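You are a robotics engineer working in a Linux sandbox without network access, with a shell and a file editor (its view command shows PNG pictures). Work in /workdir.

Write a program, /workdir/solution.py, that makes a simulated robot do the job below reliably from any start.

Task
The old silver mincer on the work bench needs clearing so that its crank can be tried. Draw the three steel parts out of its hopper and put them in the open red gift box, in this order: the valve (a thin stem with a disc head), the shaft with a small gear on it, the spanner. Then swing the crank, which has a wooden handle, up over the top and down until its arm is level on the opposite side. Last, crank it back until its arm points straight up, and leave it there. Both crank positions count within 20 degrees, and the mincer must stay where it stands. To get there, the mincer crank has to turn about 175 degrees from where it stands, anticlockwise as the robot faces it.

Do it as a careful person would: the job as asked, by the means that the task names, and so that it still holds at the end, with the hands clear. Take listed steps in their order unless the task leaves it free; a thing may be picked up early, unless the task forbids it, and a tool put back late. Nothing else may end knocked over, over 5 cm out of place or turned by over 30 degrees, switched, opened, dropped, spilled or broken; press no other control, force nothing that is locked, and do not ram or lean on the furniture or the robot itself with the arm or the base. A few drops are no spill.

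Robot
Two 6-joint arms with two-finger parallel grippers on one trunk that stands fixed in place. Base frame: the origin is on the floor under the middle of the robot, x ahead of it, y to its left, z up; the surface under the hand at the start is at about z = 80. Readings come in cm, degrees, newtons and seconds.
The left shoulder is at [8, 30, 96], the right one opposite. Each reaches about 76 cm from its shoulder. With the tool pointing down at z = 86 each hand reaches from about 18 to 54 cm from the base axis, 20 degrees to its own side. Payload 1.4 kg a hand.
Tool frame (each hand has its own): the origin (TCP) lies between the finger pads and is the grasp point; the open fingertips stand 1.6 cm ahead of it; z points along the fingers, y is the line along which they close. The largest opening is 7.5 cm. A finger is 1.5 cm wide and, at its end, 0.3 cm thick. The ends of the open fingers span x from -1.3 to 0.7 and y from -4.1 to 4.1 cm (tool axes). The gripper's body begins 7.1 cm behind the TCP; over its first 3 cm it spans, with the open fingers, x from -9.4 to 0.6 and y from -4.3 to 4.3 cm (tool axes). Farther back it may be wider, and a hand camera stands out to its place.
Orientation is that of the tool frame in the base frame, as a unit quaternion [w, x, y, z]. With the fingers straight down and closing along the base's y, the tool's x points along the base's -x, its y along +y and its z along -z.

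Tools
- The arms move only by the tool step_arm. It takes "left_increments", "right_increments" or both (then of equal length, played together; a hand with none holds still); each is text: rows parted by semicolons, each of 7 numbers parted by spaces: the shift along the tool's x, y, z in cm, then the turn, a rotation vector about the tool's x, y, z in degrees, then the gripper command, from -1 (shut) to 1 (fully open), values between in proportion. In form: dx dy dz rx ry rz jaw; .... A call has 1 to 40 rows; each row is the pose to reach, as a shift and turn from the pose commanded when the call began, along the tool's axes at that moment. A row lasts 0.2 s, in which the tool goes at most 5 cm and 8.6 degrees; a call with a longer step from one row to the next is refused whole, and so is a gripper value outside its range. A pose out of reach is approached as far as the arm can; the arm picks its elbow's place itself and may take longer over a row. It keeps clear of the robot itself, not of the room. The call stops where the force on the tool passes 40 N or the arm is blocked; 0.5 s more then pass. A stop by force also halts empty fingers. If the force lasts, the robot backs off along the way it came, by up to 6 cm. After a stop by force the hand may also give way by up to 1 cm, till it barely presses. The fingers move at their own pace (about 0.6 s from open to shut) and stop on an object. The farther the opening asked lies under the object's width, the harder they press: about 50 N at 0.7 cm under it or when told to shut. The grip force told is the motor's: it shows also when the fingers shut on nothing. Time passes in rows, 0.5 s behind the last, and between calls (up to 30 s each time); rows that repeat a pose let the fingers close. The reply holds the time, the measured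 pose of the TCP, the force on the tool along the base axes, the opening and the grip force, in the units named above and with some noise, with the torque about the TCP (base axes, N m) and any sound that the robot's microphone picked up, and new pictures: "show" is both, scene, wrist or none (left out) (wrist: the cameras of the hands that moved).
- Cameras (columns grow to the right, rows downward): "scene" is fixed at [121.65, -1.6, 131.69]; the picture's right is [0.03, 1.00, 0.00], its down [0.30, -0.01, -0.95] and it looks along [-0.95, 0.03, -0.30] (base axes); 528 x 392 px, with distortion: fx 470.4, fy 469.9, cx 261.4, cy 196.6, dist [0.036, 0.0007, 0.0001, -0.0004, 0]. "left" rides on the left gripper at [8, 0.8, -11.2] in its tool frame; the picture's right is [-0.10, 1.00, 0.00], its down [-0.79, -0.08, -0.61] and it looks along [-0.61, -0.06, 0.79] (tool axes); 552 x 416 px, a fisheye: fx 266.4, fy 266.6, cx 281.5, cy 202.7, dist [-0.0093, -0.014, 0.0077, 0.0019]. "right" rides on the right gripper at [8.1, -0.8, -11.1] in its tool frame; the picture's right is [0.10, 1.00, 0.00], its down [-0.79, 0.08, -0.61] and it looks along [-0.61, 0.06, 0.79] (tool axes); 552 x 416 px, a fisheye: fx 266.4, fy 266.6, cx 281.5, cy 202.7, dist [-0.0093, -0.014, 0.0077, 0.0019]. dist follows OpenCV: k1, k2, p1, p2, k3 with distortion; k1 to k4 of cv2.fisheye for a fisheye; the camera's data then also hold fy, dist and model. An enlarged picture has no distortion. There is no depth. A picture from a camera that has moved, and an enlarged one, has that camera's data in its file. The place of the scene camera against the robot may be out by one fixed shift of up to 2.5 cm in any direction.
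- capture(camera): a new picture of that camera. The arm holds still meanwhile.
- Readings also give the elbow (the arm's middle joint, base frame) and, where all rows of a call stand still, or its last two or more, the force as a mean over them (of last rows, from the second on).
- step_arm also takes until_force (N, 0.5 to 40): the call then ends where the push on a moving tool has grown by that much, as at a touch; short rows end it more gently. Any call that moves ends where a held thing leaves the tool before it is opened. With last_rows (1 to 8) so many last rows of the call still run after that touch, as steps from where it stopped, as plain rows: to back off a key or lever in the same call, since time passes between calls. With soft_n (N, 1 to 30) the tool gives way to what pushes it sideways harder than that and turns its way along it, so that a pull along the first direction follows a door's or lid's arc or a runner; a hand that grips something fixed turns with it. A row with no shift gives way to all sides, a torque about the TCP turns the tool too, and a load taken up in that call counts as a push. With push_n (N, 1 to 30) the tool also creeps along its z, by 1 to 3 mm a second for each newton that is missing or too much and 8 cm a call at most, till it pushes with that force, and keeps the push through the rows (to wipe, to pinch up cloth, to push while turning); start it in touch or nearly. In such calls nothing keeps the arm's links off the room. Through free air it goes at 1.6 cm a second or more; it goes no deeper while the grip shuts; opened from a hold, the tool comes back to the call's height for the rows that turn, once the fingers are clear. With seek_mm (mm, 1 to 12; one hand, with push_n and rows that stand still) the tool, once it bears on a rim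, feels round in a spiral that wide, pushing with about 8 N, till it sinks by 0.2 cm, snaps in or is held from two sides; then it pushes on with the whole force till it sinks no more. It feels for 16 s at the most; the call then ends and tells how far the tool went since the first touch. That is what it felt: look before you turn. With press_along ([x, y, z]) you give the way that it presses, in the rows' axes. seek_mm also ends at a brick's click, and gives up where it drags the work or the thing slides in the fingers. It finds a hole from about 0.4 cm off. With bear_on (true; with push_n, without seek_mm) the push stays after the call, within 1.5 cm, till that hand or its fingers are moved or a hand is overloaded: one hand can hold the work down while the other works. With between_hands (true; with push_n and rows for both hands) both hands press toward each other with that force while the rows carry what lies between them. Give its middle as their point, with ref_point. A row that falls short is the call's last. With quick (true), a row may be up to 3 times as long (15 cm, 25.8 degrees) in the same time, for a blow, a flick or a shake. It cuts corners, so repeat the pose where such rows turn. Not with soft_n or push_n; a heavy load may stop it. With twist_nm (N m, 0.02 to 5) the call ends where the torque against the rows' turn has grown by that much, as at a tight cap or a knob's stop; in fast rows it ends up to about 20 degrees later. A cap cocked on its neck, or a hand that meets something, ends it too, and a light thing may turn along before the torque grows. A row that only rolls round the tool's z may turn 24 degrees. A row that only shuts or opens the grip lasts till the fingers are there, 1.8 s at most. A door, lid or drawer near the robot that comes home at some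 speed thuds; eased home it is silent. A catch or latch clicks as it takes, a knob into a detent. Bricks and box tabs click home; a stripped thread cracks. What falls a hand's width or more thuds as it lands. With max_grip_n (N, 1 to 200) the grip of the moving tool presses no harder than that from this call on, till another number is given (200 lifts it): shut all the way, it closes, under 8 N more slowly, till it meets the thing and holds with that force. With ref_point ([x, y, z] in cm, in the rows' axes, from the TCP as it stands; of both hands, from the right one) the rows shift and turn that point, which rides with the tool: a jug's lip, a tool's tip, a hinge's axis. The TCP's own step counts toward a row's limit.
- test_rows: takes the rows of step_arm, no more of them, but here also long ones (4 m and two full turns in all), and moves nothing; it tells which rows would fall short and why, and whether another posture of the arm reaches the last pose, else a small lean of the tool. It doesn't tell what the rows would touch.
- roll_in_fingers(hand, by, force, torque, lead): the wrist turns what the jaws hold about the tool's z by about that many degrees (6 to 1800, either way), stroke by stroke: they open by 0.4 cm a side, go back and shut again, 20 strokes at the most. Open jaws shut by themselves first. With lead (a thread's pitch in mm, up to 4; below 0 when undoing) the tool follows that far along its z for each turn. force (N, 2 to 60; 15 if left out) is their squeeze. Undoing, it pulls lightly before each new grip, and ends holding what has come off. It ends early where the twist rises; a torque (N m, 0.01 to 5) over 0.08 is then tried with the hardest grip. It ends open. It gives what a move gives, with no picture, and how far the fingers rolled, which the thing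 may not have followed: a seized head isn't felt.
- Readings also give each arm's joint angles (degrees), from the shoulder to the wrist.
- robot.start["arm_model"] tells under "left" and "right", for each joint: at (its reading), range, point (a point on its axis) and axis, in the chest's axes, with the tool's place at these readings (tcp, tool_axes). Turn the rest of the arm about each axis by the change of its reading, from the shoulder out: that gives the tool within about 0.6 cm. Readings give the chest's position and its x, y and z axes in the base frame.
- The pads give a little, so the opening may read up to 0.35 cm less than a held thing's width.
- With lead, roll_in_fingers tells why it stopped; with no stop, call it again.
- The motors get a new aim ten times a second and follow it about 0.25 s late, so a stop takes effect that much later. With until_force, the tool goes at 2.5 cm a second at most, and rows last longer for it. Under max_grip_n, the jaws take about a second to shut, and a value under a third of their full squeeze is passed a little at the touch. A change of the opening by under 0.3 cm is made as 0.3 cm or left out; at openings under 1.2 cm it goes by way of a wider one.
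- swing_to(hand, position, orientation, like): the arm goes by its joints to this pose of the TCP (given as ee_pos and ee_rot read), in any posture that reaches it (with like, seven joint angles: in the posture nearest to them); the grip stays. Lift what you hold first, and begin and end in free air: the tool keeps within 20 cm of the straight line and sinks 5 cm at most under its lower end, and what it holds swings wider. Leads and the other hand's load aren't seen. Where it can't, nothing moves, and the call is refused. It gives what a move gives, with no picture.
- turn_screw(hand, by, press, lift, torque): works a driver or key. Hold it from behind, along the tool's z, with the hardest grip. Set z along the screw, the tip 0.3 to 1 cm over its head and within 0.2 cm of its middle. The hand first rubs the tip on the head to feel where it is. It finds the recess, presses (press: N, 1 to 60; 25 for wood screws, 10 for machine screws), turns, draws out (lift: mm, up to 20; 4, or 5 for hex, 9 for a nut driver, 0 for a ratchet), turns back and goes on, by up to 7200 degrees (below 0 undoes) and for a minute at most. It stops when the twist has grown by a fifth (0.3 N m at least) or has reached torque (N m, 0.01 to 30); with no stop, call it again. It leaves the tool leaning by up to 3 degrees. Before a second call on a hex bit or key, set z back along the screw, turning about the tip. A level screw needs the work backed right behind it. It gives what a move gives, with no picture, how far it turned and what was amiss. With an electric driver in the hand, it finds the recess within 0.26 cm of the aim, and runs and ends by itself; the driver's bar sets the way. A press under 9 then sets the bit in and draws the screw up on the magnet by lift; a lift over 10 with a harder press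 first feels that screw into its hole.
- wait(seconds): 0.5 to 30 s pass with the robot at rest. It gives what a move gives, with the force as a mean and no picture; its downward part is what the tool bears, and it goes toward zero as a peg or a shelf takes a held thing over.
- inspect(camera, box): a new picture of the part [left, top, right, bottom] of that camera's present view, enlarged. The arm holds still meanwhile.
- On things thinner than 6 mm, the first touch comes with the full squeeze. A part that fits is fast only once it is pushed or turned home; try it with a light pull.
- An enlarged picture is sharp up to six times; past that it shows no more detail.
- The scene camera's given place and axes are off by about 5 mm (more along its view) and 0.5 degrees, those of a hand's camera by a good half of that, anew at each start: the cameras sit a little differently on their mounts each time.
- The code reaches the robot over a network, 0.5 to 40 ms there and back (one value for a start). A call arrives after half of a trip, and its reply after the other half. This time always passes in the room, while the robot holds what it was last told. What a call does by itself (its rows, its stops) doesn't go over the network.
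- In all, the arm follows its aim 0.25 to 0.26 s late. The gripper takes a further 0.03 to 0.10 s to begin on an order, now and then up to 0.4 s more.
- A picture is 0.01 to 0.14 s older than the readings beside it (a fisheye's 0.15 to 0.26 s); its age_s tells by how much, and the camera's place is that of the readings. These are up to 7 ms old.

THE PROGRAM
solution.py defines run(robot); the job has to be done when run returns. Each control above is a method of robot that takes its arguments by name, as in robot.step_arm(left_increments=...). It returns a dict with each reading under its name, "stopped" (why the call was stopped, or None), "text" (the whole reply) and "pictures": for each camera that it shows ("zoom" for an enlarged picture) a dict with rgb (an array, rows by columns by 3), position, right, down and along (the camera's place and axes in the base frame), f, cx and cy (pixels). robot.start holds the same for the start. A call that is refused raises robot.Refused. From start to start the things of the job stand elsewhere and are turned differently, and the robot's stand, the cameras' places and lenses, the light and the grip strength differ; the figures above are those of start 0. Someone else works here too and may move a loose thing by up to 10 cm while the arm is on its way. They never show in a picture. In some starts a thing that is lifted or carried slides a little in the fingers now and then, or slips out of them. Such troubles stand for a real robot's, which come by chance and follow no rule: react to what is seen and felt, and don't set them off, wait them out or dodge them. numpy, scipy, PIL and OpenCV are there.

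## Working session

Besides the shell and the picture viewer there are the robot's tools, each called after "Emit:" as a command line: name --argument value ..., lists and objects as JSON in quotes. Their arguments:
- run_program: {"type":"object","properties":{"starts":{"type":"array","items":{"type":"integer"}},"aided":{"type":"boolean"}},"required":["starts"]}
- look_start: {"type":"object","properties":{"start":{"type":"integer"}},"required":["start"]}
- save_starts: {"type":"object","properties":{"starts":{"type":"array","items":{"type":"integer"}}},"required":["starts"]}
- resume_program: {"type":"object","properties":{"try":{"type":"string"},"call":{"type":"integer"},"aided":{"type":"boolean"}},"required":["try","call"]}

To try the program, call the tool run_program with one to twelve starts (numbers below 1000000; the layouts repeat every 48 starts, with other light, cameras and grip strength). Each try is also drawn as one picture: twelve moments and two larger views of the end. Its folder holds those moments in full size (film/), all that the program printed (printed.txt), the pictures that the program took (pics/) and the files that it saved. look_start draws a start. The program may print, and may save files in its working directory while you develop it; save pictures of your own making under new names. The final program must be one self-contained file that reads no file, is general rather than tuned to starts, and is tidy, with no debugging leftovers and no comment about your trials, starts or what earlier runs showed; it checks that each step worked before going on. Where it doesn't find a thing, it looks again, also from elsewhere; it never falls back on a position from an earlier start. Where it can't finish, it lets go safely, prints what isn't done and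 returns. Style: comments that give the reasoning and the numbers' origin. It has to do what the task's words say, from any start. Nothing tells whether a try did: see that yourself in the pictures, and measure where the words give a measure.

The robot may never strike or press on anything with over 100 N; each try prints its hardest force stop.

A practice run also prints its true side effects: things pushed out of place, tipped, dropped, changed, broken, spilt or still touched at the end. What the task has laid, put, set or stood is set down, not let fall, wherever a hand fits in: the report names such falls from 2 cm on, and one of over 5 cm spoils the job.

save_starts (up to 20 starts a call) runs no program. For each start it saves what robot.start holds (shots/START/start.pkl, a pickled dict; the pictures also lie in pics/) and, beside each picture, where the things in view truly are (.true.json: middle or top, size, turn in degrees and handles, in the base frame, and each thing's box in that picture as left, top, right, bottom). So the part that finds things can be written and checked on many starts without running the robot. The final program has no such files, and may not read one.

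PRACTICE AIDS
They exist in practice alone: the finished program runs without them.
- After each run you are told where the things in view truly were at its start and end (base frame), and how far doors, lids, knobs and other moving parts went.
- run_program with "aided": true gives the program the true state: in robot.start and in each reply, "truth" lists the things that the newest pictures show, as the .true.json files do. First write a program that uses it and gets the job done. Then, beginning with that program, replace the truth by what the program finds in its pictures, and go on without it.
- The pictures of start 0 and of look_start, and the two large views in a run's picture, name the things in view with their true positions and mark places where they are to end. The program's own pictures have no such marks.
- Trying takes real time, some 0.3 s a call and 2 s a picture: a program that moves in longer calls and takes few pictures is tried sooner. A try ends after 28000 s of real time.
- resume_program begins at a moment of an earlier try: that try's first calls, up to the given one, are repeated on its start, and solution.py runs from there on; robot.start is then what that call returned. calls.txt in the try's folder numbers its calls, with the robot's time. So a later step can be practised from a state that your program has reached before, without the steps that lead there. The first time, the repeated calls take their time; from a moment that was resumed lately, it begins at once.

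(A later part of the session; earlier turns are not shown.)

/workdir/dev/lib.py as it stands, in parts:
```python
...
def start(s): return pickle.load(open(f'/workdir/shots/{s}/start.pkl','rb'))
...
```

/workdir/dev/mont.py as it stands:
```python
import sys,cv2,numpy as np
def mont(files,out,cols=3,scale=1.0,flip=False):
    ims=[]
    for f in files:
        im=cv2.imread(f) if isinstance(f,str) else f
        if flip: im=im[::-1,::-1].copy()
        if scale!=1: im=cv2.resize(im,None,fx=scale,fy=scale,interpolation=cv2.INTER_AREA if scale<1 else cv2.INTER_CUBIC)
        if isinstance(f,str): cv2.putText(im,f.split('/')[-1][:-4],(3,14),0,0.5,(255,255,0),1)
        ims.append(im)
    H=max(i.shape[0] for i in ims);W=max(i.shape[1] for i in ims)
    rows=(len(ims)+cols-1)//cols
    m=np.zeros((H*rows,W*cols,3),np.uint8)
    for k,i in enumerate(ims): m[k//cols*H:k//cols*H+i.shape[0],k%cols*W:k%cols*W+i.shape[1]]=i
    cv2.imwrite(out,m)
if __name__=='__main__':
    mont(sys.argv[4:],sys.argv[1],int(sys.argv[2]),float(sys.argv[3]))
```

```bash
cd /workdir && cat src/f_job.py src/z_debug.py
```

```text
# ----------------------------------------------------------------------- job


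def redness(view):
    red, rest = view.rgb[..., 0].astype(float), view.rgb[..., 1:].max(2).astype(float)
    return (red - rest > 0.55 * red) & (red > 45)


def box_agreement(view, red, boxes, screens):
    """For each pose of the box, the pixels of its outer walls that are red, less those that aren't and less the
    red ones in its opening; and the red share of its walls."""
    across, up = np.meshgrid(np.linspace(-5.6, 5.6, 7), np.linspace(1, 8.7, 5))
    wall = np.stack([BOX_HALF + 0 * up, across, up], -1).reshape(-1, 3)
    lid = np.stack([across, 1.4 * (up - 4.85), BOX_HEIGHT + 0 * up], -1).reshape(-1, 3)
    turns = [rot(Z, turn) for turn in (0, 90, 180, 270)]
    points = np.vstack([wall @ R.T for R in turns] + [lid])
    normals = np.repeat([R @ X for R in turns] + [Z], len(wall), axis=0)
    is_wall = normals[:, 2] == 0
    points = points @ boxes[:, :3, :3].transpose(0, 2, 1) + boxes[:, None, :3, 3]
    sight = view.eye - points
    area = np.maximum(((normals @ boxes[:, :3, :3].transpose(0, 2, 1)) * sight).sum(2), 0) / norm(sight, axis=2) ** 3
    rows, columns = np.indices(red.shape)[:, ::4, ::4]
    free = view.clear_of(view.eye + 40 * view.rays(np.stack([columns, rows], -1).reshape(-1, 2)), screens)
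    free = cv2.resize(np.uint8(free.reshape(rows.shape)), red.shape[::-1], interpolation=cv2.INTER_NEAREST)
    pixels = view.project(points)
    area *= view.read(free, pixels)
    seen_red = area * view.read(red, pixels)
    good, whole = seen_red[:, is_wall].sum(1), area[:, is_wall].sum(1)
    return good - 0.7 * (whole - good) - seen_red[:, ~is_wall].sum(1), good / (whole + 1e-9)


class Job:
    def __init__(self, robot):
        self.robot, self.belief = robot, Belief()
        self.left, self.right = (Arm(robot, side, self.belief) for side in ("left", "right"))
        self.belief.reset("crank", CRANK_AT_REST, 1)
        self.seated = list(PARTS)  # the parts still in the hopper
        self.laid = {}  # the parts' poses in the box's frame
        self.part = self.anchor = self.nominal = None

    def mincer(self):
        return self.belief.standing("mincer")

    def box(self):
        return self.belief.standing("box")

    def angle(self):
        return self.belief["crank"][0]

    def crank(self):
        return self.mincer() @ crank_turn(self.angle())

    def track(self, part, anchor, nominal, shift, turn):
        """Follows a part from now on, at the pose nominal in the frame that the function anchor gives.
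        It may be shifted and turned from there by so much along and about that frame's axes."""
        self.part, self.anchor, self.nominal = part, anchor, nominal
        self.belief.reset("part", 0, [*shift, *turn])

    def part_pose(self):
        shift, turn = np.split(self.belief["part"], 2)
        return self.anchor() @ pose(shift, rot(turn, norm(turn))) @ self.nominal

    def see_mincer(self, arm, view, crank=True, **options):
        shape = mincer_shape(self.seated, self.angle() if crank else None)
        return arm.sight(view, shape, self.mincer, HOPPER_TOP, **options)

    def find_mincer(self):
        arm, shape = self.left, mincer_shape(self.seated, self.angle())
        for position, heading in (([40, 17, 110], -20), ([44, 4, 112], -12), ([42, 28, 110], -35)):
            arm.move(pose(position, pointing(heading, 43)))
            view = arm.look()
            guess = pose([60, 5, BENCH + PIVOT_HEIGHT])
            centre = apply(guess, HOPPER_TOP)
            doubt = spread([7, 7, 0.3], [0.1, 0.1, 4], centre) + spread(0.7, 3, centre, arm.pose[:3, 3])
            match = fit(view, shape, guess, centre, doubt, [arm.screen()], draws=40000, finalists=16)
            if match.quality < 0.25:
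                continue
            self.belief.stand("mincer", match.pose, BENCH + PIVOT_HEIGHT, 3, 4)
            if not self.see_mincer(arm, view, draws=12000, good=0.25):
                continue
            arm.move(self.mincer() @ pose([-8, 10, 14], pointing(-38, 56)))
            if self.see_mincer(arm, arm.look(apply(self.mincer(), shape.corners)), draws=8000):
                return
        raise Trouble("the mincer isn't found")

    def see_box(self, view):
        screens = [(mincer_shape([], self.angle()), self.mincer())]
        return self.right.sight(view, BOX, self.box, 6 * Z, screens, good=0.4)

    def search_box(self):
        """Looks for the gift box from where the right hand stands."""
        arm = self.right
        view = arm.look()
        screens = [arm.screen(), (mincer_shape([], self.angle()), self.mincer())]
        red = redness(view)
        rows, columns = np.nonzero(red)
        spots = view.on_level(np.stack([columns, rows], 1), BENCH + BOX_HEIGHT / 2)
        spots, counts = np.unique((spots[norm(spots - arm.base, axis=1) < 85, :2] / 3).round() * 3, axis=0, return_counts=True)
        spots = spots[counts > 10]
        if not len(spots):
            return False
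        grid = np.stack(np.meshgrid(np.arange(20, 90, 1.5), np.arange(-80, 30, 1.5)), -1).reshape(-1, 2)
        grid = grid[norm(grid[:, None] - spots, axis=2).min(1) < 8]
        boxes = np.array([pose([x, y, BENCH], R) for R in (rot(Z, turn) for turn in range(0, 90, 10)) for x, y in grid])
        agreement, share = box_agreement(view, red, boxes, screens)
        self.belief.stand("box", boxes[agreement.argmax()], BENCH, 2, 6)
        return share[agreement.argmax()] > 0.55 and self.see_box(view)

    def find_box(self):
        for position, heading in (([40, -30, 108], 0), ([42, -16, 110], -10), ([40, -42, 108], 15)):
            self.right.move(pose(position, pointing(heading, 34)))
            if self.search_box():
                return
        raise Trouble("the gift box isn't found")

    def see_seated(self, part):
        arm = self.left
        zoom = np.vstack([apply(p.seat, np.vstack(p.bare)) for p in PARTS] + [HOPPER_TOP + [[0, 5, -3], [0, -5, -3]]])
        view = arm.look(apply(self.mincer(), zoom))
        if not self.see_mincer(arm, view, crank=False):
            return False
        others = mincer_shape([p for p in self.seated if p is not part], None)
        return arm.sight(view, Shape(part.bare), self.part_pose, part.head_at * Z, [(others, self.mincer())], draws=1000, finalists=4)

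    def draw(self, part):
        arm = self.left
        self.track(part, lambda: self.mincer() @ part.seat @ pose(-4 * Z), pose(4 * Z), [0.05, 0.1, 0.15], [2, 1, 1])
        for back in (8, 2.5):
            arm.move(backed(self.part_pose() @ left_hold(part), back), within=0.3)
            if not self.see_seated(part):
                raise Trouble("the %s isn't found in the hopper" % part.name)
        hold = self.part_pose() @ left_hold(part)
        arm.move(hold, step=0.7, within=0.15)
        arm.grip(0)
        if not arm.holds(part.head_width):
            raise Trouble("the %s isn't gripped" % part.name)
        self.track(part, lambda: arm.pose, inv(left_hold(part)), [0.4, 0.05, 0.3], [1, 4, 2])
        hold = arm.pose
        arm.move(hold @ pose([-5, 0, 0]), step=0.4, within=0.5)
        self.seated.remove(part)
        self.belief.loosen("mincer", [0.2, 0.2, 0, 1])
        arm.move(backed(hold @ pose([-5.5, 0, 0]), 8))

    def see_part(self, arm, others=(), **options):
        view = arm.look(apply(self.part_pose(), self.part.shape.corners), 2.5)
        for other in others:
            tips = Shape(finger_pieces(other.width, FINGER[:4]))
            roots = Shape([block((-12, -9, -9), (1, 9, -3.6))] + PALM + CAMERA)
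            arm.sight(view, tips, lambda: other.pose, 0 * Z, [(roots, other.pose), (self.part.shape, self.part_pose())])
        return arm.sight(view, self.part.shape, self.part_pose, 0 * Z, [other.screen() for other in others], **options)

    def hand_over(self, part, hold):
        left, right = self.left, self.right
        meeting = pose(apply(self.mincer(), [-8, -4, 17]), rot(Z, -45) @ rot(X, -25))
        left.move(meeting @ left_hold(part), within=0.6)
        self.see_part(left)
        right.grip(4.5)
        right.move(backed(self.part_pose() @ hold, 9))
        right.move(backed(self.part_pose() @ hold, 5), within=0.4)
        self.see_part(right, [left])
        right.move(backed(self.part_pose() @ hold, 2.5), within=0.3)
        self.see_part(left, [right])
        self.see_part(right, [left])
        log('held', nudge_between(np.eye(4), left_hold(part) @ inv(left.pose) @ self.part_pose(), np.zeros(3)))
        right.move(self.part_pose() @ hold, step=0.7, within=0.15)
        right.grip(0)
        left.grip(part.head_width + 2.5)
        self.track(part, lambda: right.pose, inv(hold), [0.3, 0.05, 0.3], [1, 3, 1])
        left.move(backed(left.pose, 6), step=1.5)
        left.grip(7.5)
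        self.see_part(right)
        self.see_part(left, [right])
        log('held', nudge_between(np.eye(4), hold @ inv(right.pose) @ self.part_pose(), np.zeros(3)))
        left.move(shifted(left.pose, [-2, 10, 2]))

    def plan(self, part):
        return plan_laying(self.right, part, inv(self.right.pose) @ self.part_pose(), self.box(),
                           [self.box() @ T for T in self.laid.values()], mincer_rods(self.mincer(), self.angle()))[0]

    def lay(self, part):
        arm = self.right
        path = self.plan(part)
        top = path[0]
        back = unit((top[:3, 3] - arm.base) * [1, 1, 0])
        over = shifted(top, 2 * Z - 4 * back)
        arm.move(shifted(over, 5 * Z - 3 * back))
        arm.move(over, within=0.6)
        box = self.box()
        self.belief.loosen("box", [0.7, 0.7, 0, 3])
        if not self.see_box(arm.look()):
            raise Trouble("box lost")
        self.see_part(arm)
        path = [self.box() @ inv(box) @ T for T in path]
        arm.move(path[0], within=0.3)
        for T in path[1:]:
            arm.move(T, step=0.8, within=0.25)
        self.laid[part] = inv(self.box()) @ self.part_pose()
        arm.grip(part.waist_width + 1.0)
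        arm.follow(path[::-1])
        arm.look()
        arm.move(over)
        arm.grip(7.5)
        self.belief.loosen("box", [0.7, 0.7, 0, 3])
        self.see_box(arm.look())
        arm.move(shifted(over, 6 * Z - 5 * back))

    def see_crank(self, arm, body=True):
        view = arm.look()
        if body:
            self.see_mincer(arm, view, crank=False)
        return arm.sight(view, Shape(CRANK), self.crank, [-3, -12, 0], [(mincer_shape([], None), self.mincer())])

    def swing(self, arm, hold, to):
        start = self.angle()
        angles = np.linspace(start, to, 2 + int(abs(to - start) / 3))[1:]
        arm.follow([self.mincer() @ crank_turn(a) @ hold(a) for a in angles])
        self.belief.reset("crank", to, 3)

    def turn_crank(self):
        left, right = self.left, self.right
        left.move(self.mincer() @ pose([-17, 10, 14], pointing(-30, 45)))
        top = pose([-5.5, -CRANK_RADIUS, 0], pointing(0, 45))
        right.move(backed(self.crank() @ top, 12))
        self.see_crank(right)
        right.move(backed(self.crank() @ top, 4), within=0.3)
        self.see_crank(right, False)
        right.move(self.crank() @ top, step=1, within=0.2)
        right.grip(0, max_grip_n=15)
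        self.swing(right, lambda a: top, 30)
        right.grip(7.5)
        right.move(backed(right.pose, 8), step=1.5)
        right.move(self.mincer() @ pose([-20, -24, 14], pointing(40, 52)))
        self.see_crank(right)
        log('angle', self.angle(), self.belief['mincer'])

        def cage(angle):
            return pose([-5.5, -CRANK_RADIUS + 1.3, 0], rot(X, 90) @ pointing(0, 90))
        left.move(backed(self.crank() @ cage(0), 9), within=0.4)
        self.see_crank(left, False)
        left.grip(5.5)
        left.move(self.crank() @ cage(0), step=1, within=0.3)
        self.see_crank(left, False)
        left.grip(2.9)
        for to in (60, 90, 120, 150, 180, 150, 120, 90):
            self.swing(left, cage, to)
            self.belief.loosen("mincer", [0.3, 0.3, 0, 1.5])
            self.see_crank(right)
            log('angle', to, self.angle(), self.belief['mincer'], apply(inv(left.pose) @ self.crank(), [-5.5, -CRANK_RADIUS, 0]))
            left.look()
        left.grip(6)
        left.move(backed(left.pose, 9), step=1.5)
        self.see_crank(right)
        log('angle', self.angle(), self.belief['mincer'])




# ======== development hooks (never part of the final file)
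import pickle, time, os, traceback
np.set_printoptions(suppress=True, precision=2, linewidth=170)
_LOG = None; _N = [0]; _KEEP = []
def log(*a):
    global _LOG
    if _LOG is None: _LOG = open('log.txt', 'w')
    print(*a, file=_LOG, flush=True)
def overlay(view, items, flip=True):
    im = view.rgb[..., ::-1].copy()
    for shape, T, col, screens in items:
        m = Match(view, shape, T, np.zeros(3), screens, np.zeros(6)); m.sample(3)
        for u in m.trace()[1]:
            if 0 <= u[0] < im.shape[1] - 1 and 0 <= u[1] < im.shape[0] - 1: im[int(u[1] + .5), int(u[0] + .5)] = col
    return im[::-1, ::-1].copy() if flip else im
_fit = fit
def fit(view, shape, guess, centre, doubt, screens=(), **kw):
    t = time.time(); m = _fit(view, shape, guess, centre, doubt, screens, **kw)
    who = [f.name for f in traceback.extract_stack()[:-1] if f.name not in ('sight', '<listcomp>', '<genexpr>')][-1]
    _N[0] += 1
    log('  fit %d %s q %.2f n %d score %.0f d %s %s chi %.1f (%.1fs)' % (_N[0], who, m.quality, m.count, m.score, m.d[:3], np.degrees(m.d[3:]), m.d @ inv(doubt) @ m.d, time.time() - t))
    if SAVE:
        im = overlay(view, [(shape, m.pose, (0, 255, 0), screens)])
        cv2.putText(im, '%d %s %.2f' % (_N[0], who, m.quality), (3, 14), 0, .5, (255, 255, 0), 1); cv2.imwrite('f%03d.jpg' % _N[0], im, [1, 93])
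    return m
SAVE = __name__ != 'offline'
_send, _move, _look = Arm.send, Arm.move, Arm.look
_FR = []
def send(self, aims, **kw):
    q0, a0 = self.joints, self.aim; ok = _send(self, aims, **kw); _FR.append((self.side, q0, a0, np.array(aims), self.joints, self.width, self.opening)); pickle.dump(_FR, open('fr.pkl', 'wb')); r = self.reply; s = self.side
    snd = [l for l in r['text'].split('\n') if 'sound' in l.lower() or 'heard' in l.lower()]
    log('    %6.1f %s n%d p %s w %.2f/%.1f g %.0f F %s lead %s %s %s' % (r['clock'], s[0], len(aims), self.pose[:3, 3], self.width, self.opening, r[s + '_grasp_force'], np.array(r[s + '_wrist_force']), self.aim - self.joints, r['stopped'] or '', snd or ''))
    if r['stopped'] or snd: log(r['text'])
    return ok
def move(self, goal, *a, **kw):
    ok = _move(self, goal, *a, **kw); e = nudge_between(goal, self.pose, goal[:3, 3])
    log('  move', self.side, traceback.extract_stack()[-2].name, goal[:3, 3], 'err', e[:3], '%.1f' % np.degrees(norm(e[3:])), 'slack %.1f' % self.slack(goal))
    return ok
def look(self, *a, **kw):
    v = _look(self, *a, **kw)
    if KEEP:
        _N[0] += 1
        pickle.dump(dict(view={k: x for k, x in v.__dict__.items() if k != 'maps'}, hand=self.pose, joints=self.joints, width=self.width, side=self.side, who=traceback.extract_stack()[-2].name, state=self.belief.state.copy()), open('v%03d.pkl' % _N[0], 'wb'))
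    return v
KEEP = True
Arm.send, Arm.move, Arm.look = send, move, look
def truth(r, name):
    for x in r.get('truth', []):
        if x['name'] == name and (name != 'gift box' or x['size'][2] > 5): return x
```

```bash
cd /workdir && ls runs/011_start2 | head -30; ls runs/011_start2 | wc -l; grep -n "turn_crank\|angle" runs/011_start2/log.txt | head -40; tail -120 runs/011_start2/log.txt | cut -c1-220; cat dev/fs.py dev/lib.py
```

```text
calls.txt
f001.jpg
f002.jpg
f004.jpg
f005.jpg
f007.jpg
f009.jpg
f011.jpg
f013.jpg
f014.jpg
f016.jpg
f017.jpg
f019.jpg
f021.jpg
f022.jpg
f024.jpg
f025.jpg
f027.jpg
f028.jpg
f030.jpg
f032.jpg
f033.jpg
f035.jpg
f037.jpg
f040.jpg
f042.jpg
f043.jpg
f045.jpg
f046.jpg
f048.jpg
153
321:  move left turn_crank [ 47.05  14.97 104.5 ] err [-0.02  0.3  -0.01] 0.2 slack 7.0
323:  move right turn_crank [ 50.66 -11.3  100.65] err [ 0.   -0.33 -0.28] 0.6 slack 6.8
327:  move right turn_crank [ 56.68 -11.65  95.09] err [-0.19  0.04 -0.08] 0.5 slack 7.7
330:  move right turn_crank [ 59.45 -11.84  92.3 ] err [-0.1  -0.02 -0.17] 0.2 slack 6.6
335:  move right turn_crank [ 53.69  -7.2  103.46] err [0.09 0.15 0.73] 1.4 slack 0.2
337:  move right turn_crank [ 45.17 -19.1  104.53] err [-0.19 -0.07 -0.64] 1.0 slack 7.4
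340:angle 27.67039050244951 [64.41  5.5  90.53  1.8 ]
346:  move left turn_crank [50.36 -9.1  97.95] err [ 0.09  0.23 -0.3 ] 0.4 slack 3.8
355:  move left turn_crank [59.25 -8.92 97.78] err [-2.96 -1.58  0.35] 2.8 slack 4.1
361:angle 60 60.0 [64.29  5.64 90.58  1.41] [ 3.27 10.2   2.48]
365:angle 90 90.0 [64.29  5.64 90.58  1.41] [ 0.91 13.42  1.83]
369:angle 120 120.0 [64.29  5.64 90.58  1.41] [-0.32 11.15  2.74]
373:angle 150 150.0 [64.29  5.64 90.58  1.41] [-0.82  9.37  3.24]
377:angle 180 180.0 [64.29  5.64 90.58  1.41] [-0.03 10.27  2.54]
381:angle 150 150.0 [64.29  5.64 90.58  1.41] [-0.92  8.87  2.91]
385:angle 120 120.0 [64.29  5.64 90.58  1.41] [-0.47  9.03  2.51]
389:angle 90 90.0 [64.29  5.64 90.58  1.41] [-1.33  9.52  1.88]
392:  move left turn_crank [ 47.92  -2.14 101.9 ] err [-1.89 -4.75 -7.9 ] 31.0 slack 4.4
395:angle 90.0 [64.29  5.64 90.58  1.41]
held [-0.02 -0.09  0.    0.   -0.02  0.02]
     191.3 l n4 p [ 51.09  15.95 112.95] w 7.45/7.5 g 0 F [ 5.1 -1.5  0.9] lead [ 0.35 -0.88  0.74  0.67 -0.61 -0.13]  
  move left hand_over [ 50.95  15.94 112.8 ] err [0.15 0.   0.14] 0.6 slack 5.3
     195.2 r n16 p [ 51.23 -34.49 104.26] w 0.22/0.0 g 52 F [-7.8  0.5  0.1] lead [-0.09  0.51 -0.5  -0.17 -0.43  0.36]  
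  move right lay [ 51.34 -34.39 104.48] err [-0.11 -0.1  -0.22] 0.7 slack 3.8
     196.1 r n2 p [ 54.36 -34.59  99.43] w 0.22/0.0 g 52 F [-4.8 -1.1  0.6] lead [-0.17  0.38  1.14 -1.46 -0.22  0.22]  
  move right lay [ 54.33 -34.68  99.48] err [ 0.04  0.08 -0.05] 0.3 slack 5.0
  fit 93 see_box q 0.59 n 216 score 94 d [ 0.33  0.02 -0.25] [-0.42  0.21 -0.26] chi 0.9 (0.4s)
  fit 95 see_part q 0.44 n 76 score 21 d [ 0.08 -0.02 -0.06] [-0.27 -0.07 -0.72] chi 1.5 (0.6s)
     198.1 r n2 p [ 58.76 -34.92  97.4 ] w 0.22/0.0 g 52 F [-12.3   0.7  -0.7] lead [-0.21  0.71 -0.37  0.09 -0.37  0.01]  
  move right lay [ 58.68 -34.97  97.47] err [ 0.08  0.06 -0.07] 0.3 slack 3.1
     199.0 r n2 p [ 58.75 -35.01  95.59] w 0.22/0.0 g 52 F [10.3 -0.8  0.7] lead [-0.16 -1.13  0.8  -0.89 -0.23  0.14]  
     199.8 r n1 p [ 58.51 -34.94  95.73] w 0.22/0.0 g 52 F [9.6 1.  1. ] lead [-0.22 -1.33  0.81 -0.57  0.4  -0.3 ]  
     200.5 r n1 p [ 58.64 -34.93  95.8 ] w 0.22/0.0 g 52 F [-4.1  0.5  0.3] lead [-0.08 -1.38  0.61 -1.06 -0.06 -0.04]  
  move right lay [ 58.68 -34.97  95.97] err [-0.04  0.04 -0.17] 0.5 slack 3.9
     201.4 r n2 p [ 58.66 -35.12  94.43] w 0.22/0.0 g 52 F [ 7.5 -1.1  1.3] lead [-0.1  -1.   -0.05 -0.38 -0.04  0.17]  
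  move right lay [ 58.68 -34.97  94.47] err [-0.02 -0.15 -0.04] 0.5 slack 4.5
     202.4 r n2 p [ 58.7  -35.01  93.06] w 0.22/0.0 g 52 F [-7.   0.7 -0.3] lead [-0.02  0.5   0.42 -0.78 -0.08 -0.03]  
  move right lay [ 58.68 -34.97  92.97] err [ 0.02 -0.03  0.09] 0.3 slack 5.2
     203.3 r n2 p [ 58.76 -34.9   91.55] w 0.22/0.0 g 52 F [0.1 0.3 1.8] lead [ 0.13  0.65  0.25 -0.47 -0.36  0.1 ]  
  move right lay [ 58.68 -34.97  91.47] err [0.07 0.07 0.08] 0.3 slack 5.8
     204.4 r n3 p [ 58.28 -34.52  90.05] w 0.22/0.0 g 52 F [-7.6  1.6  0.6] lead [-0.32  0.87 -0.91  0.41  0.36  0.15]  
  move right lay [ 58.28 -34.75  89.97] err [-0.01  0.24  0.08] 0.3 slack 4.0
     205.6 r n3 p [ 58.3  -34.84  88.33] w 0.22/0.0 g 52 F [ 0.  -0.2  0.9] lead [-0.23  0.48  0.7  -0.9   0.32  0.14]  
  move right lay [ 58.28 -34.75  88.47] err [ 0.02 -0.09 -0.14] 0.3 slack 4.6
     206.5 r n2 p [ 58.27 -34.93  86.76] w 0.22/0.0 g 52 F [ 2.3 -0.1  1.7] lead [-0.06  0.21  0.36 -0.55  0.03  0.26]  
     207.2 r n1 p [ 58.15 -34.81  86.88] w 0.22/0.0 g 52 F [-0.1 -0.2 -0.4] lead [ 0.17 -0.76 -0.73  0.11 -0.28 -0.06]  
  move right lay [ 58.28 -34.75  86.97] err [-0.13 -0.06 -0.09] 0.4 slack 5.1
     208.2 r n2 p [ 58.26 -34.9   85.63] w 0.22/0.0 g 52 F [-3.   0.9  0.9] lead [ 0.16  0.82 -0.1  -0.23 -0.11 -0.  ]  
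  move right lay [ 58.28 -34.75  85.47] err [-0.02 -0.15  0.16] 0.4 slack 5.5
     209.3 r n3 p [ 58.33 -34.71  84.1 ] w 0.22/0.0 g 52 F [ 0.6 -0.3  2. ] lead [-0.    0.64  0.55 -1.05  0.2   0.35]  
  move right lay [ 58.28 -34.75  83.97] err [0.04 0.04 0.13] 0.3 slack 5.9
     210.5 r n3 p [ 58.46 -34.83  82.66] w 0.22/0.0 g 52 F [0.1 0.1 2.2] lead [-0.25  0.76  0.55 -0.91  0.1  -0.12]  
  move right lay [ 58.38 -34.93  82.47] err [0.07 0.1  0.19] 0.3 slack 6.3
     211.4 r n1 p [ 58.44 -34.86  82.47] w 1.42/1.4 g 0 F [0.7 1.2 1.4] lead [-0.18  0.79  0.04 -0.28 -0.06  0.03]  
     214.1 r n11 p [ 58.82 -35.11  97.98] w 1.42/1.4 g 0 F [-8.5  0.5 -2.6] lead [ 0.09  0.71  0.21 -0.13 -0.1  -0.26]  
     215.2 r n2 p [ 54.43 -34.7   99.53] w 1.42/1.4 g 0 F [10.6 -0.2  3.7] lead [ 0.12 -1.02  1.23 -1.04  0.25 -0.25]  
  move right lay [ 54.33 -34.68  99.48] err [ 0.1  -0.02  0.05] 0.1 slack 5.0
     216.3 r n1 p [ 54.38 -34.58  99.33] w 7.50/7.5 g 0 F [0.7 0.2 0. ] lead [ 0.05 -0.63  0.14 -0.19  0.02 -0.13]  
  fit 98 see_box q 0.59 n 220 score 98 d [-0.11  0.11  0.03] [-0.46  0.07  0.35] chi 0.5 (0.4s)
     217.9 r n3 p [ 49.46 -34.21 105.75] w 7.50/7.5 g 0 F [ 2.1 -0.7  0.1] lead [ 0.06 -0.52  0.05  0.46 -0.21  0.16]  
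  move right lay [ 49.35 -34.19 105.48] err [ 0.11 -0.02  0.27] 0.7 slack 3.7
[ -0.49   1.1   -1.41   5.46   1.88   7.08   1.18   0.78  -1.79   3.36  -2.19  -2.21  -0.13  -0.03  -0.06  -0.03   0.06  -0.08  -0.04   0.01  -0.    -0.02   0.11   0.08
  64.27   5.36  90.5    1.3   59.25 -33.76  79.98  72.27   5.7   -0.07   0.01  -0.02  -1.16  -0.16  -0.07]
     220.2 l n9 p [ 47.03  15.28 104.48] w 7.45/7.5 g 0 F [-4.8  2.4 -3.2] lead [-0.4   0.26 -0.45  0.31  0.47 -0.02]  
  move left turn_crank [ 47.05  14.97 104.5 ] err [-0.02  0.3  -0.01] 0.2 slack 7.0
     222.4 r n8 p [ 50.66 -11.63 100.38] w 7.50/7.5 g 0 F [-5.6 -3.9 -1.2] lead [ 0.48  0.39 -0.18 -0.95 -0.54  0.08]  
  move right turn_crank [ 50.66 -11.3  100.65] err [ 0.   -0.33 -0.28] 0.6 slack 6.8
  fit 100 see_mincer q 0.31 n 101 score 16 d [ 0.11  0.52 -0.08] [-0.22  0.11  0.86] chi 1.0 (0.3s)
  fit 101 see_crank q 0.54 n 98 score 38 d [-0.   -0.11  0.11] [-0.16 -0.02  0.15] chi 0.4 (0.1s)
     224.0 r n3 p [ 56.49 -11.61  95.  ] w 7.50/7.5 g 0 F [-7.8 -2.5 -1.2] lead [-0.13  0.99 -0.84 -0.39  0.11  0.11]  
  move right turn_crank [ 56.68 -11.65  95.09] err [-0.19  0.04 -0.08] 0.5 slack 7.7
  fit 103 see_crank q 0.38 n 115 score 25 d [ 0.09 -0.39  0.08] [ 0.13  0.35 -0.88] chi 1.8 (0.3s)
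     225.8 r n5 p [ 59.36 -11.86  92.13] w 7.50/7.5 g 0 F [-3.9 -1.8 -0.3] lead [-0.22  0.88 -0.86 -0.12  0.3   0.17]  
  move right turn_crank [ 59.45 -11.84  92.3 ] err [-0.1  -0.02 -0.17] 0.2 slack 6.6
     230.2 r n1 p [ 59.71 -11.88  92.35] w 2.12/0.0 g 15 F [-3.5 -0.9 -0.4] lead [ 0.05  0.68 -0.28  0.12 -0.09  0.13]  
     232.5 r n9 p [ 59.39 -10.02  98.66] w 2.14/0.0 g 16 F [ 1.3 -1.7 -2.3] lead [ 0.51  0.56 -0.68  0.12 -0.79 -0.53]  
     234.0 r n1 p [59.31 -9.94 98.46] w 7.46/7.5 g 0 F [-10.7  -7.8  -3.6] lead [ 0.32 -0.26  0.49 -0.8  -0.56 -0.22]  
     235.7 r n6 p [ 53.78  -7.05 104.19] w 7.46/7.5 g 0 F [-5.6 -5.7 -2.3] lead [ 0.27  0.08  2.11 -0.56 -0.57 -0.04]  
  move right turn_crank [ 53.69  -7.2  103.46] err [0.09 0.15 0.73] 1.4 slack 0.2
     238.0 r n9 p [ 44.99 -19.17 103.9 ] w 7.46/7.5 g 0 F [5.8 1.9 3.2] lead [-0.19 -0.78  0.84 -0.22  0.57 -0.33]  
  move right turn_crank [ 45.17 -19.1  104.53] err [-0.19 -0.07 -0.64] 1.0 slack 7.4
  fit 105 see_mincer q 0.22 n 92 score 6 d [-0.16  0.51  0.33] [ 0.04 -0.42  0.5 ] chi 0.6 (0.3s)
  fit 106 see_crank q 0.45 n 58 score 17 d [-0.   -0.26 -0.46] [ 2.46  0.21 -0.05] chi 0.7 (0.1s)
angle 27.67039050244951 [64.41  5.5  90.53  1.8 ]
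     241.4 l n12 p [50.72 -7.97 98.42] w 7.45/7.5 g 0 F [-2.8 10.1  1.9] lead [-1.02  0.95 -0.72  0.34 -1.26  0.49]  
     242.2 l n1 p [50.64 -8.47 97.86] w 7.45/7.5 g 0 F [-1.6  7.8  1.7] lead [-1.5   0.77 -0.44  0.43 -2.12  0.86]  
     242.9 l n1 p [50.53 -8.61 97.85] w 7.45/7.5 g 0 F [ 3.4  2.6 -1.4] lead [-1.84 -0.77  0.41 -0.05 -2.88  0.64]  
     243.6 l n1 p [50.47 -8.85 97.65] w 7.45/7.5 g 0 F [ 4.6  1.7 -1.8] lead [-2.07 -0.9   0.1   0.75 -2.93  0.09]  
     244.4 l n1 p [50.45 -8.87 97.65] w 7.45/7.5 g 0 F [ 2.1  4.7 -3.1] lead [-2.27 -0.96 -0.89  0.45 -2.92  0.37]  
  move left turn_crank [50.36 -9.1  97.95] err [ 0.09  0.23 -0.3 ] 0.4 slack 3.8
  fit 108 see_crank q 0.55 n 102 score 37 d [-0.51 -0.72  0.59] [ 1.69 -0.09 -0.81] chi 7.1 (0.3s)
     245.7 l n1 p [50.86 -8.37 97.  ] w 5.45/5.5 g 0 F [ 2.4  5.9 -4.1] lead [-2.24 -0.95 -0.81  0.1  -3.03  0.58]  
     247.6 l n9 p [ 56.18 -10.4   98.06] w 5.45/5.5 g 0 F [-7.9  9.6  0.6] lead [ 2.08  4.88 -8.35  3.96 -2.71  1.38]  
     248.3 l n1 p [ 56.24 -10.46  98.09] w 5.45/5.5 g 0 F [-5.2  5.3  0.4] lead [ 3.69  5.97 -9.07  5.07 -3.02  1.76]  
     249.1 l n1 p [ 56.3  -10.61  98.11] w 5.45/5.5 g 0 F [-6.4  7.2  2.6] lead [ 3.68  5.86 -8.91  4.99 -2.84  1.55]  
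     249.8 l n1 p [ 56.28 -10.47  98.1 ] w 5.45/5.5 g 0 F [-6.1  6.3  2.1] lead [ 3.68  5.83 -8.86  5.06 -2.09  1.27]  
     250.6 l n1 p [ 56.29 -10.51  98.12] w 5.45/5.5 g 0 F [-2.5  2.8  0.7] lead [ 3.67  5.89 -8.91  5.03 -2.37  1.62]  
     251.3 l n1 p [ 56.28 -10.5   98.13] w 5.45/5.5 g 0 F [-6.1  7.9  1.2] lead [ 3.69  5.79 -8.81  5.07 -2.61  1.15]  
  move left turn_crank [59.25 -8.92 97.78] err [-2.96 -1.58  0.35] 2.8 slack 4.1
  fit 110 see_crank q 0.55 n 108 score 41 d [-0.23  0.48  0.03] [1.12 0.46 0.19] chi 4.3 (0.3s)
     252.6 l n1 p [ 56.37 -10.72  98.17] w 2.95/2.9 g 0 F [-5.2  4.3  0.5] lead [ 3.66  5.84 -8.84  5.06 -2.58  1.29]  
     253.3 l n12 p [ 56.35 -10.75  98.07] w 2.95/2.9 g 0 F [-2.3  2.4  1. ] lead [  9.45 -18.54  14.06   6.33  -7.98 -31.47]  
  fit 112 see_mincer q 0.14 n 87 score -3 d [ 0.63 -0.6   0.06] [-0.13 -0.35 -1.1 ] chi 4.8 (0.3s)
  fit 113 see_crank q 0.13 n 79 score -2 d [-0.02  0.15  0.1 ] [-0.89 -0.13 -0.16] chi 0.1 (0.0s)
angle 60 60.0 [64.29  5.64 90.58  1.41] [ 3.27 10.2   2.48]
     256.5 l n11 p [ 55.89  -5.95 101.18] w 2.98/2.9 g 0 F [ 5.2 -8.3 -1.8] lead [ 14.22 -16.63  13.79   0.41 -10.23 -32.26]  
  fit 116 see_mincer q 0.22 n 96 score 2 d [-1.13  0.7  -0.39] [-0.03  0.73  0.6 ] chi 9.6 (0.3s)
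  fit 117 see_crank q 0.07 n 67 score -6 d [ 0.32 -0.06 -0.13] [-0.32 -0.1  -0.11] chi 0.9 (0.0s)
angle 90 90.0 [64.29  5.64 90.58  1.41] [ 0.91 13.42  1.83]
     259.7 l n11 p [ 55.36   3.14 104.78] w 2.96/2.9 g 0 F [ 3.9 -3.9 -1. ] lead [ 17.87  -6.03  11.69  -6.63 -14.95 -33.02]  
  fit 120 see_mincer q 0.20 n 98 score 1 d [-1.12  1.41 -0.08] [-0.03  0.19  2.4 ] chi 8.7 (0.3s)
  fit 121 see_crank q 0.10 n 47 score -3 d [ 0.49  0.06 -0.23] [-1.15  0.07 -1.28] chi 1.2 (0.0s)
angle 120 120.0 [64.29  5.64 90.58  1.41] [-0.32 11.15  2.74]
     262.9 l n11 p [ 55.05  11.92 103.04] w 2.95/2.9 g 0 F [ 2.1 -1.3  1.6] lead [ 15.86  10.49   5.98 -17.77 -13.55 -32.74]  
  fit 124 see_mincer q 0.22 n 98 score 4 d [-1.22  1.03 -0.19] [0.11 0.32 1.54] chi 6.2 (0.3s)
  fit 125 see_crank q 0.10 n 40 score -3 d [-0.4  -0.19  0.57] [2.92 0.19 0.65] chi 1.3 (0.1s)
angle 150 150.0 [64.29  5.64 90.58  1.41] [-0.82  9.37  3.24]
     266.1 l n11 p [55.44 17.67 99.37] w 2.95/2.9 g 0 F [ 0.8 -0.9  2.1] lead [  8.3   24.84  -4.44 -20.41  -5.27 -32.57]  
  fit 128 see_mincer q 0.22 n 97 score 4 d [-1.49  0.85 -0.12] [ 0.07  0.33 -0.58] chi 6.2 (0.3s)
  fit 129 see_crank q 0.19 n 46 score 2 d [-0.11  0.05  0.06] [-0.05 -0.09  1.28] chi 0.3 (0.1s)
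angle 180 180.0 [64.29  5.64 90.58  1.41] [-0.03 10.27  2.54]
     269.4 l n11 p [ 55.38  12.33 102.75] w 2.95/2.9 g 0 F [-0.1 -1.1 -0.5] lead [ 15.1   10.14   4.79 -15.66 -12.47 -32.37]  
  fit 132 see_mincer q 0.26 n 92 score 8 d [-1.35  0.86 -0.14] [-0.02  0.25 -0.1 ] chi 4.6 (0.3s)
  fit 133 see_crank q 0.11 n 38 score -2 d [-0.31 -0.09  0.41] [2.1  0.13 0.38] chi 0.6 (0.1s)
angle 150 150.0 [64.29  5.64 90.58  1.41] [-0.92  8.87  2.91]
     272.7 l n11 p [ 55.99   5.14 104.94] w 2.95/2.9 g 0 F [-3.1  3.2  1.6] lead [ 16.1   -3.41   9.85  -5.76 -14.08 -32.52]  
  fit 136 see_mincer q 0.24 n 89 score 6 d [-1.54  0.86 -0.11] [ 0.08  0.22 -0.48] chi 4.8 (0.3s)
  fit 137 see_crank q 0.13 n 45 score -1 d [-0.   -0.02 -0.02] [-0.53 -0.14  1.15] chi 0.2 (0.1s)
angle 120 120.0 [64.29  5.64 90.58  1.41] [-0.47  9.03  2.51]
     275.9 l n11 p [ 56.96  -2.   101.83] w 2.95/2.9 g 0 F [-1.7  2.9  1.9] lead [ 12.31 -12.27  11.04   2.48 -11.37 -32.32]  
  fit 140 see_mincer q 0.22 n 94 score 6 d [-0.86  0.8  -0.15] [-0.    0.14  2.45] chi 2.1 (0.3s)
  fit 141 see_crank q 0.11 n 70 score -3 d [ 0.39 -0.75  0.01] [ 1.16  0.07 -0.03] chi 0.7 (0.1s)
angle 90 90.0 [64.29  5.64 90.58  1.41] [-1.33  9.52  1.88]
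     277.3 l n1 p [ 56.92  -2.06 101.85] w 5.95/6.0 g 0 F [-1.2  1.3  0.3] lead [ 12.38 -12.27  11.01   2.61 -11.34 -32.47]  
     280.6 l n7 p [46.03 -6.89 94.  ] w 5.95/6.0 g 0 F [ 0.9 -0.1 -2.1] lead [  8.14 -20.49  10.88   9.19  -7.13 -31.93]  
  move left turn_crank [ 47.92  -2.14 101.9 ] err [-1.89 -4.75 -7.9 ] 31.0 slack 4.4
  fit 144 see_mincer q 0.27 n 100 score 11 d [-1.2   0.38 -0.23] [ 0.17  0.54 -1.44] chi 3.5 (0.3s)
  fit 145 see_crank q 0.19 n 62 score 1 d [-0.84  0.49 -0.01] [ 1.42  0.25 -0.61] chi 2.0 (0.0s)
angle 90.0 [64.29  5.64 90.58  1.41]
import sys,glob; sys.path.insert(0,'/workdir/dev')
from mont import mont
import cv2,pickle
run=glob.glob('/workdir/runs/%s*'%sys.argv[1])[0]; cols=int(sys.argv[2]); sc=float(sys.argv[3]); ims=[]
def get(n):
    import os; f=f"{run}/f{n:03d}.jpg"; im=cv2.imread(f) if os.path.exists(f) else None
    if im is None:
        try: d=pickle.load(open(f'{run}/v{n:03d}.pkl','rb'))
        except FileNotFoundError: return None
        im=d['view']['rgb'][::-1,::-1,::-1].copy(); cv2.putText(im,'v%d %s %s'%(n,d['side'],d['who']),(3,14),0,.5,(255,255,0),1)
    return im
for a in sys.argv[4:]:
    if '-' in a:
        lo,hi=map(int,a.split('-')); ims+=[cv2.imread(f) for f in sorted(glob.glob(run+'/f*.jpg')) if lo<=int(f[-7:-4])<=hi]
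    else: ims.append(get(int(a)))
mont([i for i in ims if i is not None],'/workdir/dev/m.png',cols,sc)
"""load the sources for offline tests"""
import sys,glob,os,pickle,json
sys.path.insert(0,'/workdir/dev')
from mont import mont
_g={'__name__':'offline'}
for f in sorted(glob.glob('/workdir/src/[a-y]_*.py')): exec(compile(open(f).read(),f,'exec'),_g)
_src=open('/workdir/src/z_debug.py').read()
exec(_src[_src.index('def overlay'):_src.index('_fit = fit')]+_src[_src.index('def truth'):],_g)
globals().update({k:v for k,v in _g.items() if not k.startswith('__')})
np.set_printoptions(suppress=True,precision=2,linewidth=170)
def start(s): return pickle.load(open(f'/workdir/shots/{s}/start.pkl','rb'))
def things(s):
    out={}
    for x in json.load(open(f'/workdir/shots/{s}/pics/000_scene.true.json'))['things']:
        if x['name']!='gift box' or x['size'][2]>5: out[x['name']]=x
    return out
def loadview(f):
    d=pickle.load(open(f,'rb')); v=View.__new__(View); v.__dict__.update(d['view'],maps={}); d['view']=v; return d
class Fake:
    def __init__(s,n): s.start=start(n)
```

```bash
cd /workdir && tail -45 runs/011_start2/calls.txt | cut -c1-200; ls runs/011_start2/film; python dev/fs.py 011 4 0.7 100-113
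```

```text
212 235.7 s step_arm
213 238.0 s step_arm
214 238.1 s capture
215 241.4 s step_arm
216 242.2 s step_arm
217 242.9 s step_arm
218 243.6 s step_arm
219 244.4 s step_arm
220 244.4 s capture
221 245.7 s step_arm
222 247.6 s step_arm
223 248.3 s step_arm
224 249.1 s step_arm
225 249.8 s step_arm
226 250.6 s step_arm
227 251.3 s step_arm
228 251.3 s capture
229 252.6 s step_arm
230 253.3 s step_arm
231 253.4 s capture
232 253.8 s capture
233 256.5 s step_arm
234 256.5 s capture
235 256.9 s capture
236 259.7 s step_arm
237 259.7 s capture
238 260.1 s capture
239 262.9 s step_arm
240 262.9 s capture
241 263.4 s capture
242 266.1 s step_arm
243 266.1 s capture
244 266.6 s capture
245 269.4 s step_arm
246 269.4 s capture
247 269.9 s capture
248 272.7 s step_arm
249 272.7 s capture
250 273.2 s capture
251 275.9 s step_arm
252 275.9 s capture
253 276.4 s capture
254 277.3 s step_arm
255 280.6 s step_arm
256 280.6 s capture
00_0s.png
01_17s.png
02_43s.png
03_61s.png
04_77s.png
05_96s.png
06_122s.png
07_144s.png
08_171s.png
09_201s.png
10_251s.png
11_281s.png
```

View /workdir/dev/m.png

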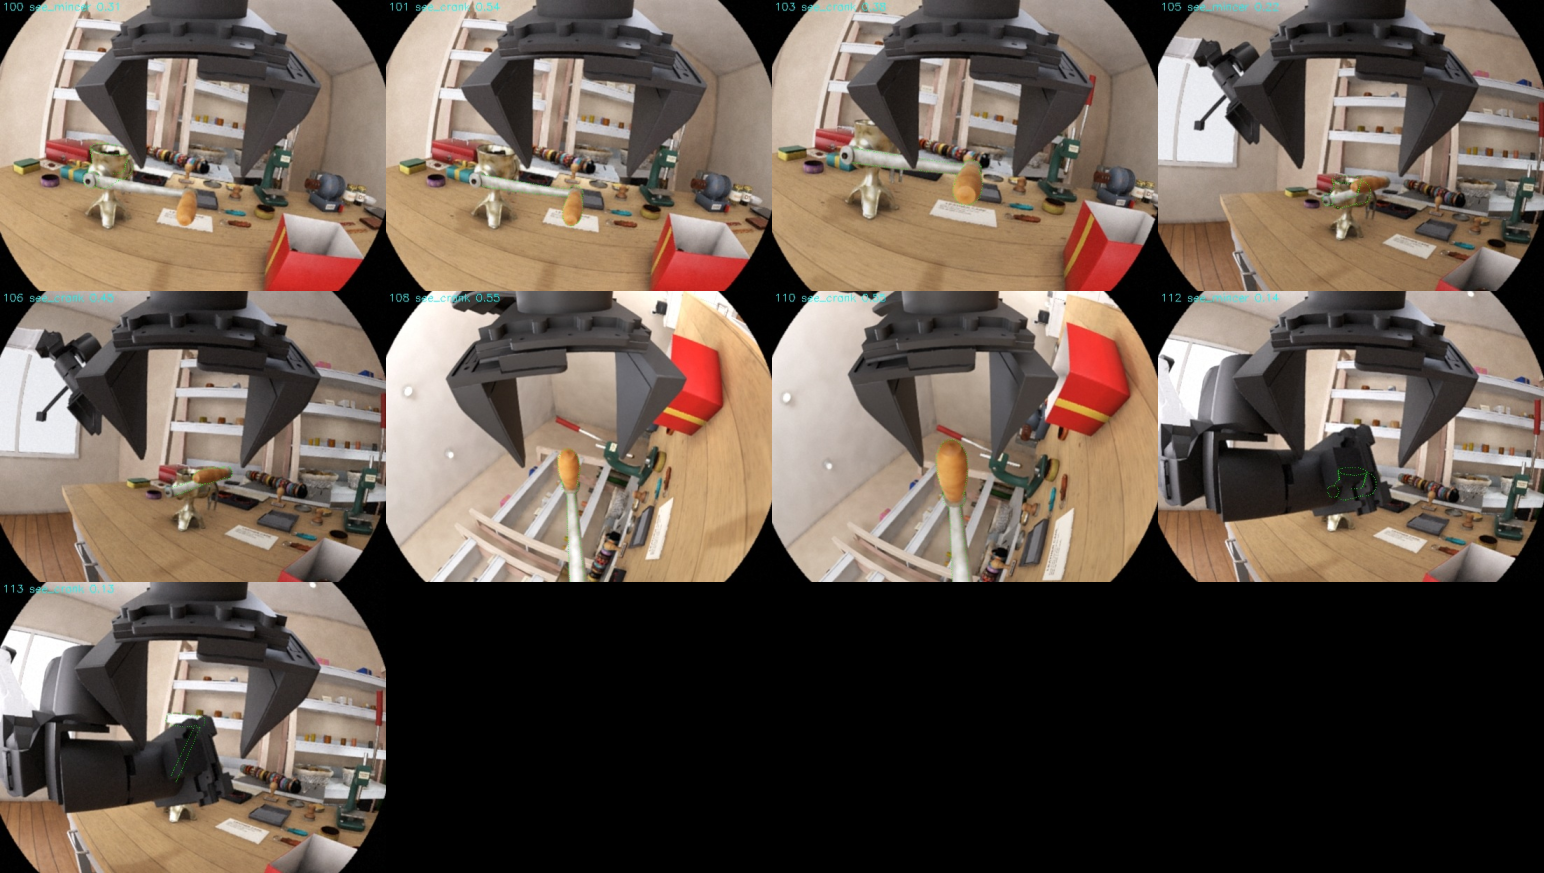

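```bash
cd /workdir && cp solution.py dev/solution_011.py && cat > solution.py <<'E'
def run(robot):
    print(robot.start['text'])
    rows=";".join("0 0 %d 0 0 0 0.45"%k for k in range(1,10))
    print(robot.test_rows(left_increments=rows)['text'])
    r=robot.step_arm(left_increments=rows)
    print(r['text']); print(list(r.keys()))
    r=robot.step_arm(left_increments="0 0 0 0 0 0 0.45")
    print(r['text'])
    r=robot.step_arm(left_increments="0 0 -2 0 0 0 0.45")
    print(r['text'])
E
```

```text
(no output)
```

Emit:
resume_program --try "011_start2" --call 221

```text
start 2: the program ran to its end; ended at 249 s after 4 calls; force stops 0; side effects: none; picture: runs/012_start2/film.png
truly, at the start (base frame, cm): engine valve middle [73.3, 5.3, 97.8], turned 65.0 degrees; gift box middle [59.8, -33.9, 84.8], turned -19.0 degrees; pinion shaft middle [69.8, 1.8, 98.0], turned 65.0 degrees; old spanner middle [72.0, 5.2, 97.5], turned 65.0 degrees; mincer crank middle [62.6, -6.6, 91.9], turned to -56.8 degrees (shut 0.0, open 360.0); strap drawer middle [65.7, -30.0, 66.9], slid to 0.0 (shut 0.0, open 32.0); tag drawer middle [65.7, 20.5, 66.9], slid to 0.0 (shut 0.0, open 32.0); ribbon bracelet middle [77.5, 29.0, 81.1], turned -90.0 degrees; leather key fob middle [80.0, -25.9, 80.3], turned -90.0 degrees; mincer ornament middle [75.8, 4.9, 87.8], turned 90.0 degrees; corded bracelet middle [80.0, -44.0, 80.8], turned -90.0 degrees; sponge middle [80.0, 45.0, 81.6]; care card middle [78.5, -12.2, 80.1], turned -90.0 degrees
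truly, at the end (base frame, cm): engine valve middle [59.5, -32.5, 81.4], turned -95.0 degrees; gift box middle [59.8, -33.9, 84.8], turned -19.0 degrees; pinion shaft middle [59.7, -31.0, 81.5], turned -81.0 degrees; old spanner middle [59.5, -35.0, 81.3], turned -21.0 degrees; mincer crank middle [62.5, -5.4, 96.0], turned to -35.8 degrees (shut 0.0, open 360.0); mincer ornament middle [75.8, 4.9, 87.8], turned 90.0 degrees; mincer ring nut middle [77.3, 5.0, 90.7], turned to 0.0 degrees (shut 0.0, open 120.0); care card middle [78.5, -12.2, 80.1], turned -90.0 degrees; brown fob key ring middle [80.0, -21.8, 80.3], turned to -0.1 degrees (shut -120.0, open 120.0); leather key fob middle [80.0, -25.9, 80.3], turned -90.0 degrees; strap drawer middle [65.7, -30.0, 66.9], slid to 0.0 (shut 0.0, open 32.0); leather key fob middle [86.5, -25.9, 80.3], turned -90.0 degrees; ink pad middle [94.0, -15.0, 80.8], turned -90.0 degrees; ribbon bracelet middle [87.5, -35.0, 81.2], turned -90.0 degrees; tag drawer middle [65.7, 20.5, 66.9], slid to 0.0 (shut 0.0, open 32.0)
truly, parts that move: mincer crank turns from 0 (shut) to 360 (open) degrees: -56.8 at the start, -57.3 to -35.8 on the way, -35.8 at the end; strap drawer slides from 0 (shut) to 320 (open) mm: 0 at the start, 0 to 0 on the way, 0 at the end; tag drawer slides from 0 (shut) to 320 (open) mm: 0 at the start, 0 to 0 on the way, 0 at the end; mincer ring nut turns from 0 (shut) to 120 (open) degrees: 0 at the start, 0 to 0 on the way, 0 at the end; brown fob key ring turns from -120 (shut) to 120 (open) degrees: -0.1 at the start, -0.1 to -0.1 on the way, -0.1 at the end
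s)
right_ee_pos: [47.21, -21.93, 105.09]
right_ee_rot: [0.451, -0.291, 0.836, 0.112]
right_wrist_force: [2.2, -4.3, -0.5]
right_torque: [-0.09, -0.09, -0.12]
right_width: 7.43
right_grasp_force: 0.2
right_joint angles: [4.2, -3.0, 0.0, 106.0, 25.1, 66.5, -22.7]
right_elbow: [6.61, -30.01, 122.42]
left joints allow a turn about the tool's z of: [0.0, -170.0]
chest position: [0.0, 0.01, 96.01]
chest axes: [[1.0, 0.0, 0.0], [0.0, 1.0, 0.0], [0.0, 0.0, 1.0]]
['stopped', 'text', 'clock', 'left_ee_pos', 'left_ee_rot', 'left_wrist_force', 'left_torque', 'left_width', 'left_grasp_force', 'left_joint angles', 'left_elbow', 'left hand out of reach, approached as far as the arm can', 'right_ee_pos', 'right_ee_rot', 'right_wrist_force', 'right_torque', 'right_width', 'right_grasp_force', 'right_joint angles', 'right_elbow', "left joints allow a turn about the tool's z of", 'chest position', 'chest axes', 'pictures']
clock: 248.2
left_ee_pos: [54.72, -10.98, 99.6]
left_ee_rot: [0.654, 0.311, 0.62, 0.302]
left_wrist_force: [-6.7, 9.5, -1.3]
left_mean force: [-6.75, 10.59, -1.16]
left_torque: [-0.11, -0.31, -0.5]
left_width: 5.45
left_grasp_force: 0.0
left_joint angles: [54.0, 55.1, 0.0, 71.7, -40.4, 142.1, -54.2]
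left_elbow: [19.91, 10.89, 111.1]
right_ee_pos: [47.21, -21.92, 105.09]
right_ee_rot: [0.451, -0.291, 0.836, 0.112]
right_wrist_force: [2.8, -4.2, -1.4]
right_mean force: [2.08, -4.88, -0.11]
right_torque: [-0.07, -0.07, -0.11]
right_width: 7.42
right_grasp_force: 0.0
right_joint angles: [4.2, -3.0, 0.0, 106.0, 25.1, 66.5, -22.7]
right_elbow: [6.61, -30.01, 122.42]
left joints allow a turn about the tool's z of: [0.0, -170.0]
chest position: [0.0, 0.01, 96.01]
chest axes: [[1.0, 0.0, 0.0], [0.0, 1.0, 0.0], [0.0, 0.0, 1.0]]
clock: 248.9
left_ee_pos: [53.56, -10.82, 98.99]
left_ee_rot: [0.657, 0.31, 0.619, 0.299]
left_wrist_force: [7.2, -5.0, -2.7]
left_torque: [0.01, -0.01, -0.45]
left_width: 5.45
left_grasp_force: 0.2
left_joint angles: [54.9, 53.7, 0.0, 76.0, -43.6, 142.7, -54.1]
left_elbow: [19.4, 11.01, 111.59]
right_ee_pos: [46.24, -21.54, 104.43]
right_ee_rot: [0.432, -0.294, 0.843, 0.127]
right_wrist_force: [1.2, -4.5, 1.2]
right_torque: [-0.12, -0.14, -0.02]
right_width: 7.44
right_grasp_force: 0.0
right_joint angles: [4.4, -3.0, 0.0, 106.0, 27.9, 65.4, -22.7]
right_elbow: [6.58, -29.9, 122.42]
left joints allow a turn about the tool's z of: [60.0, -170.0]
chest position: [0.0, 0.01, 96.01]
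chest axes: [[1.0, 0.0, 0.0], [0.0, 1.0, 0.0], [0.0, 0.0, 1.0]]
```

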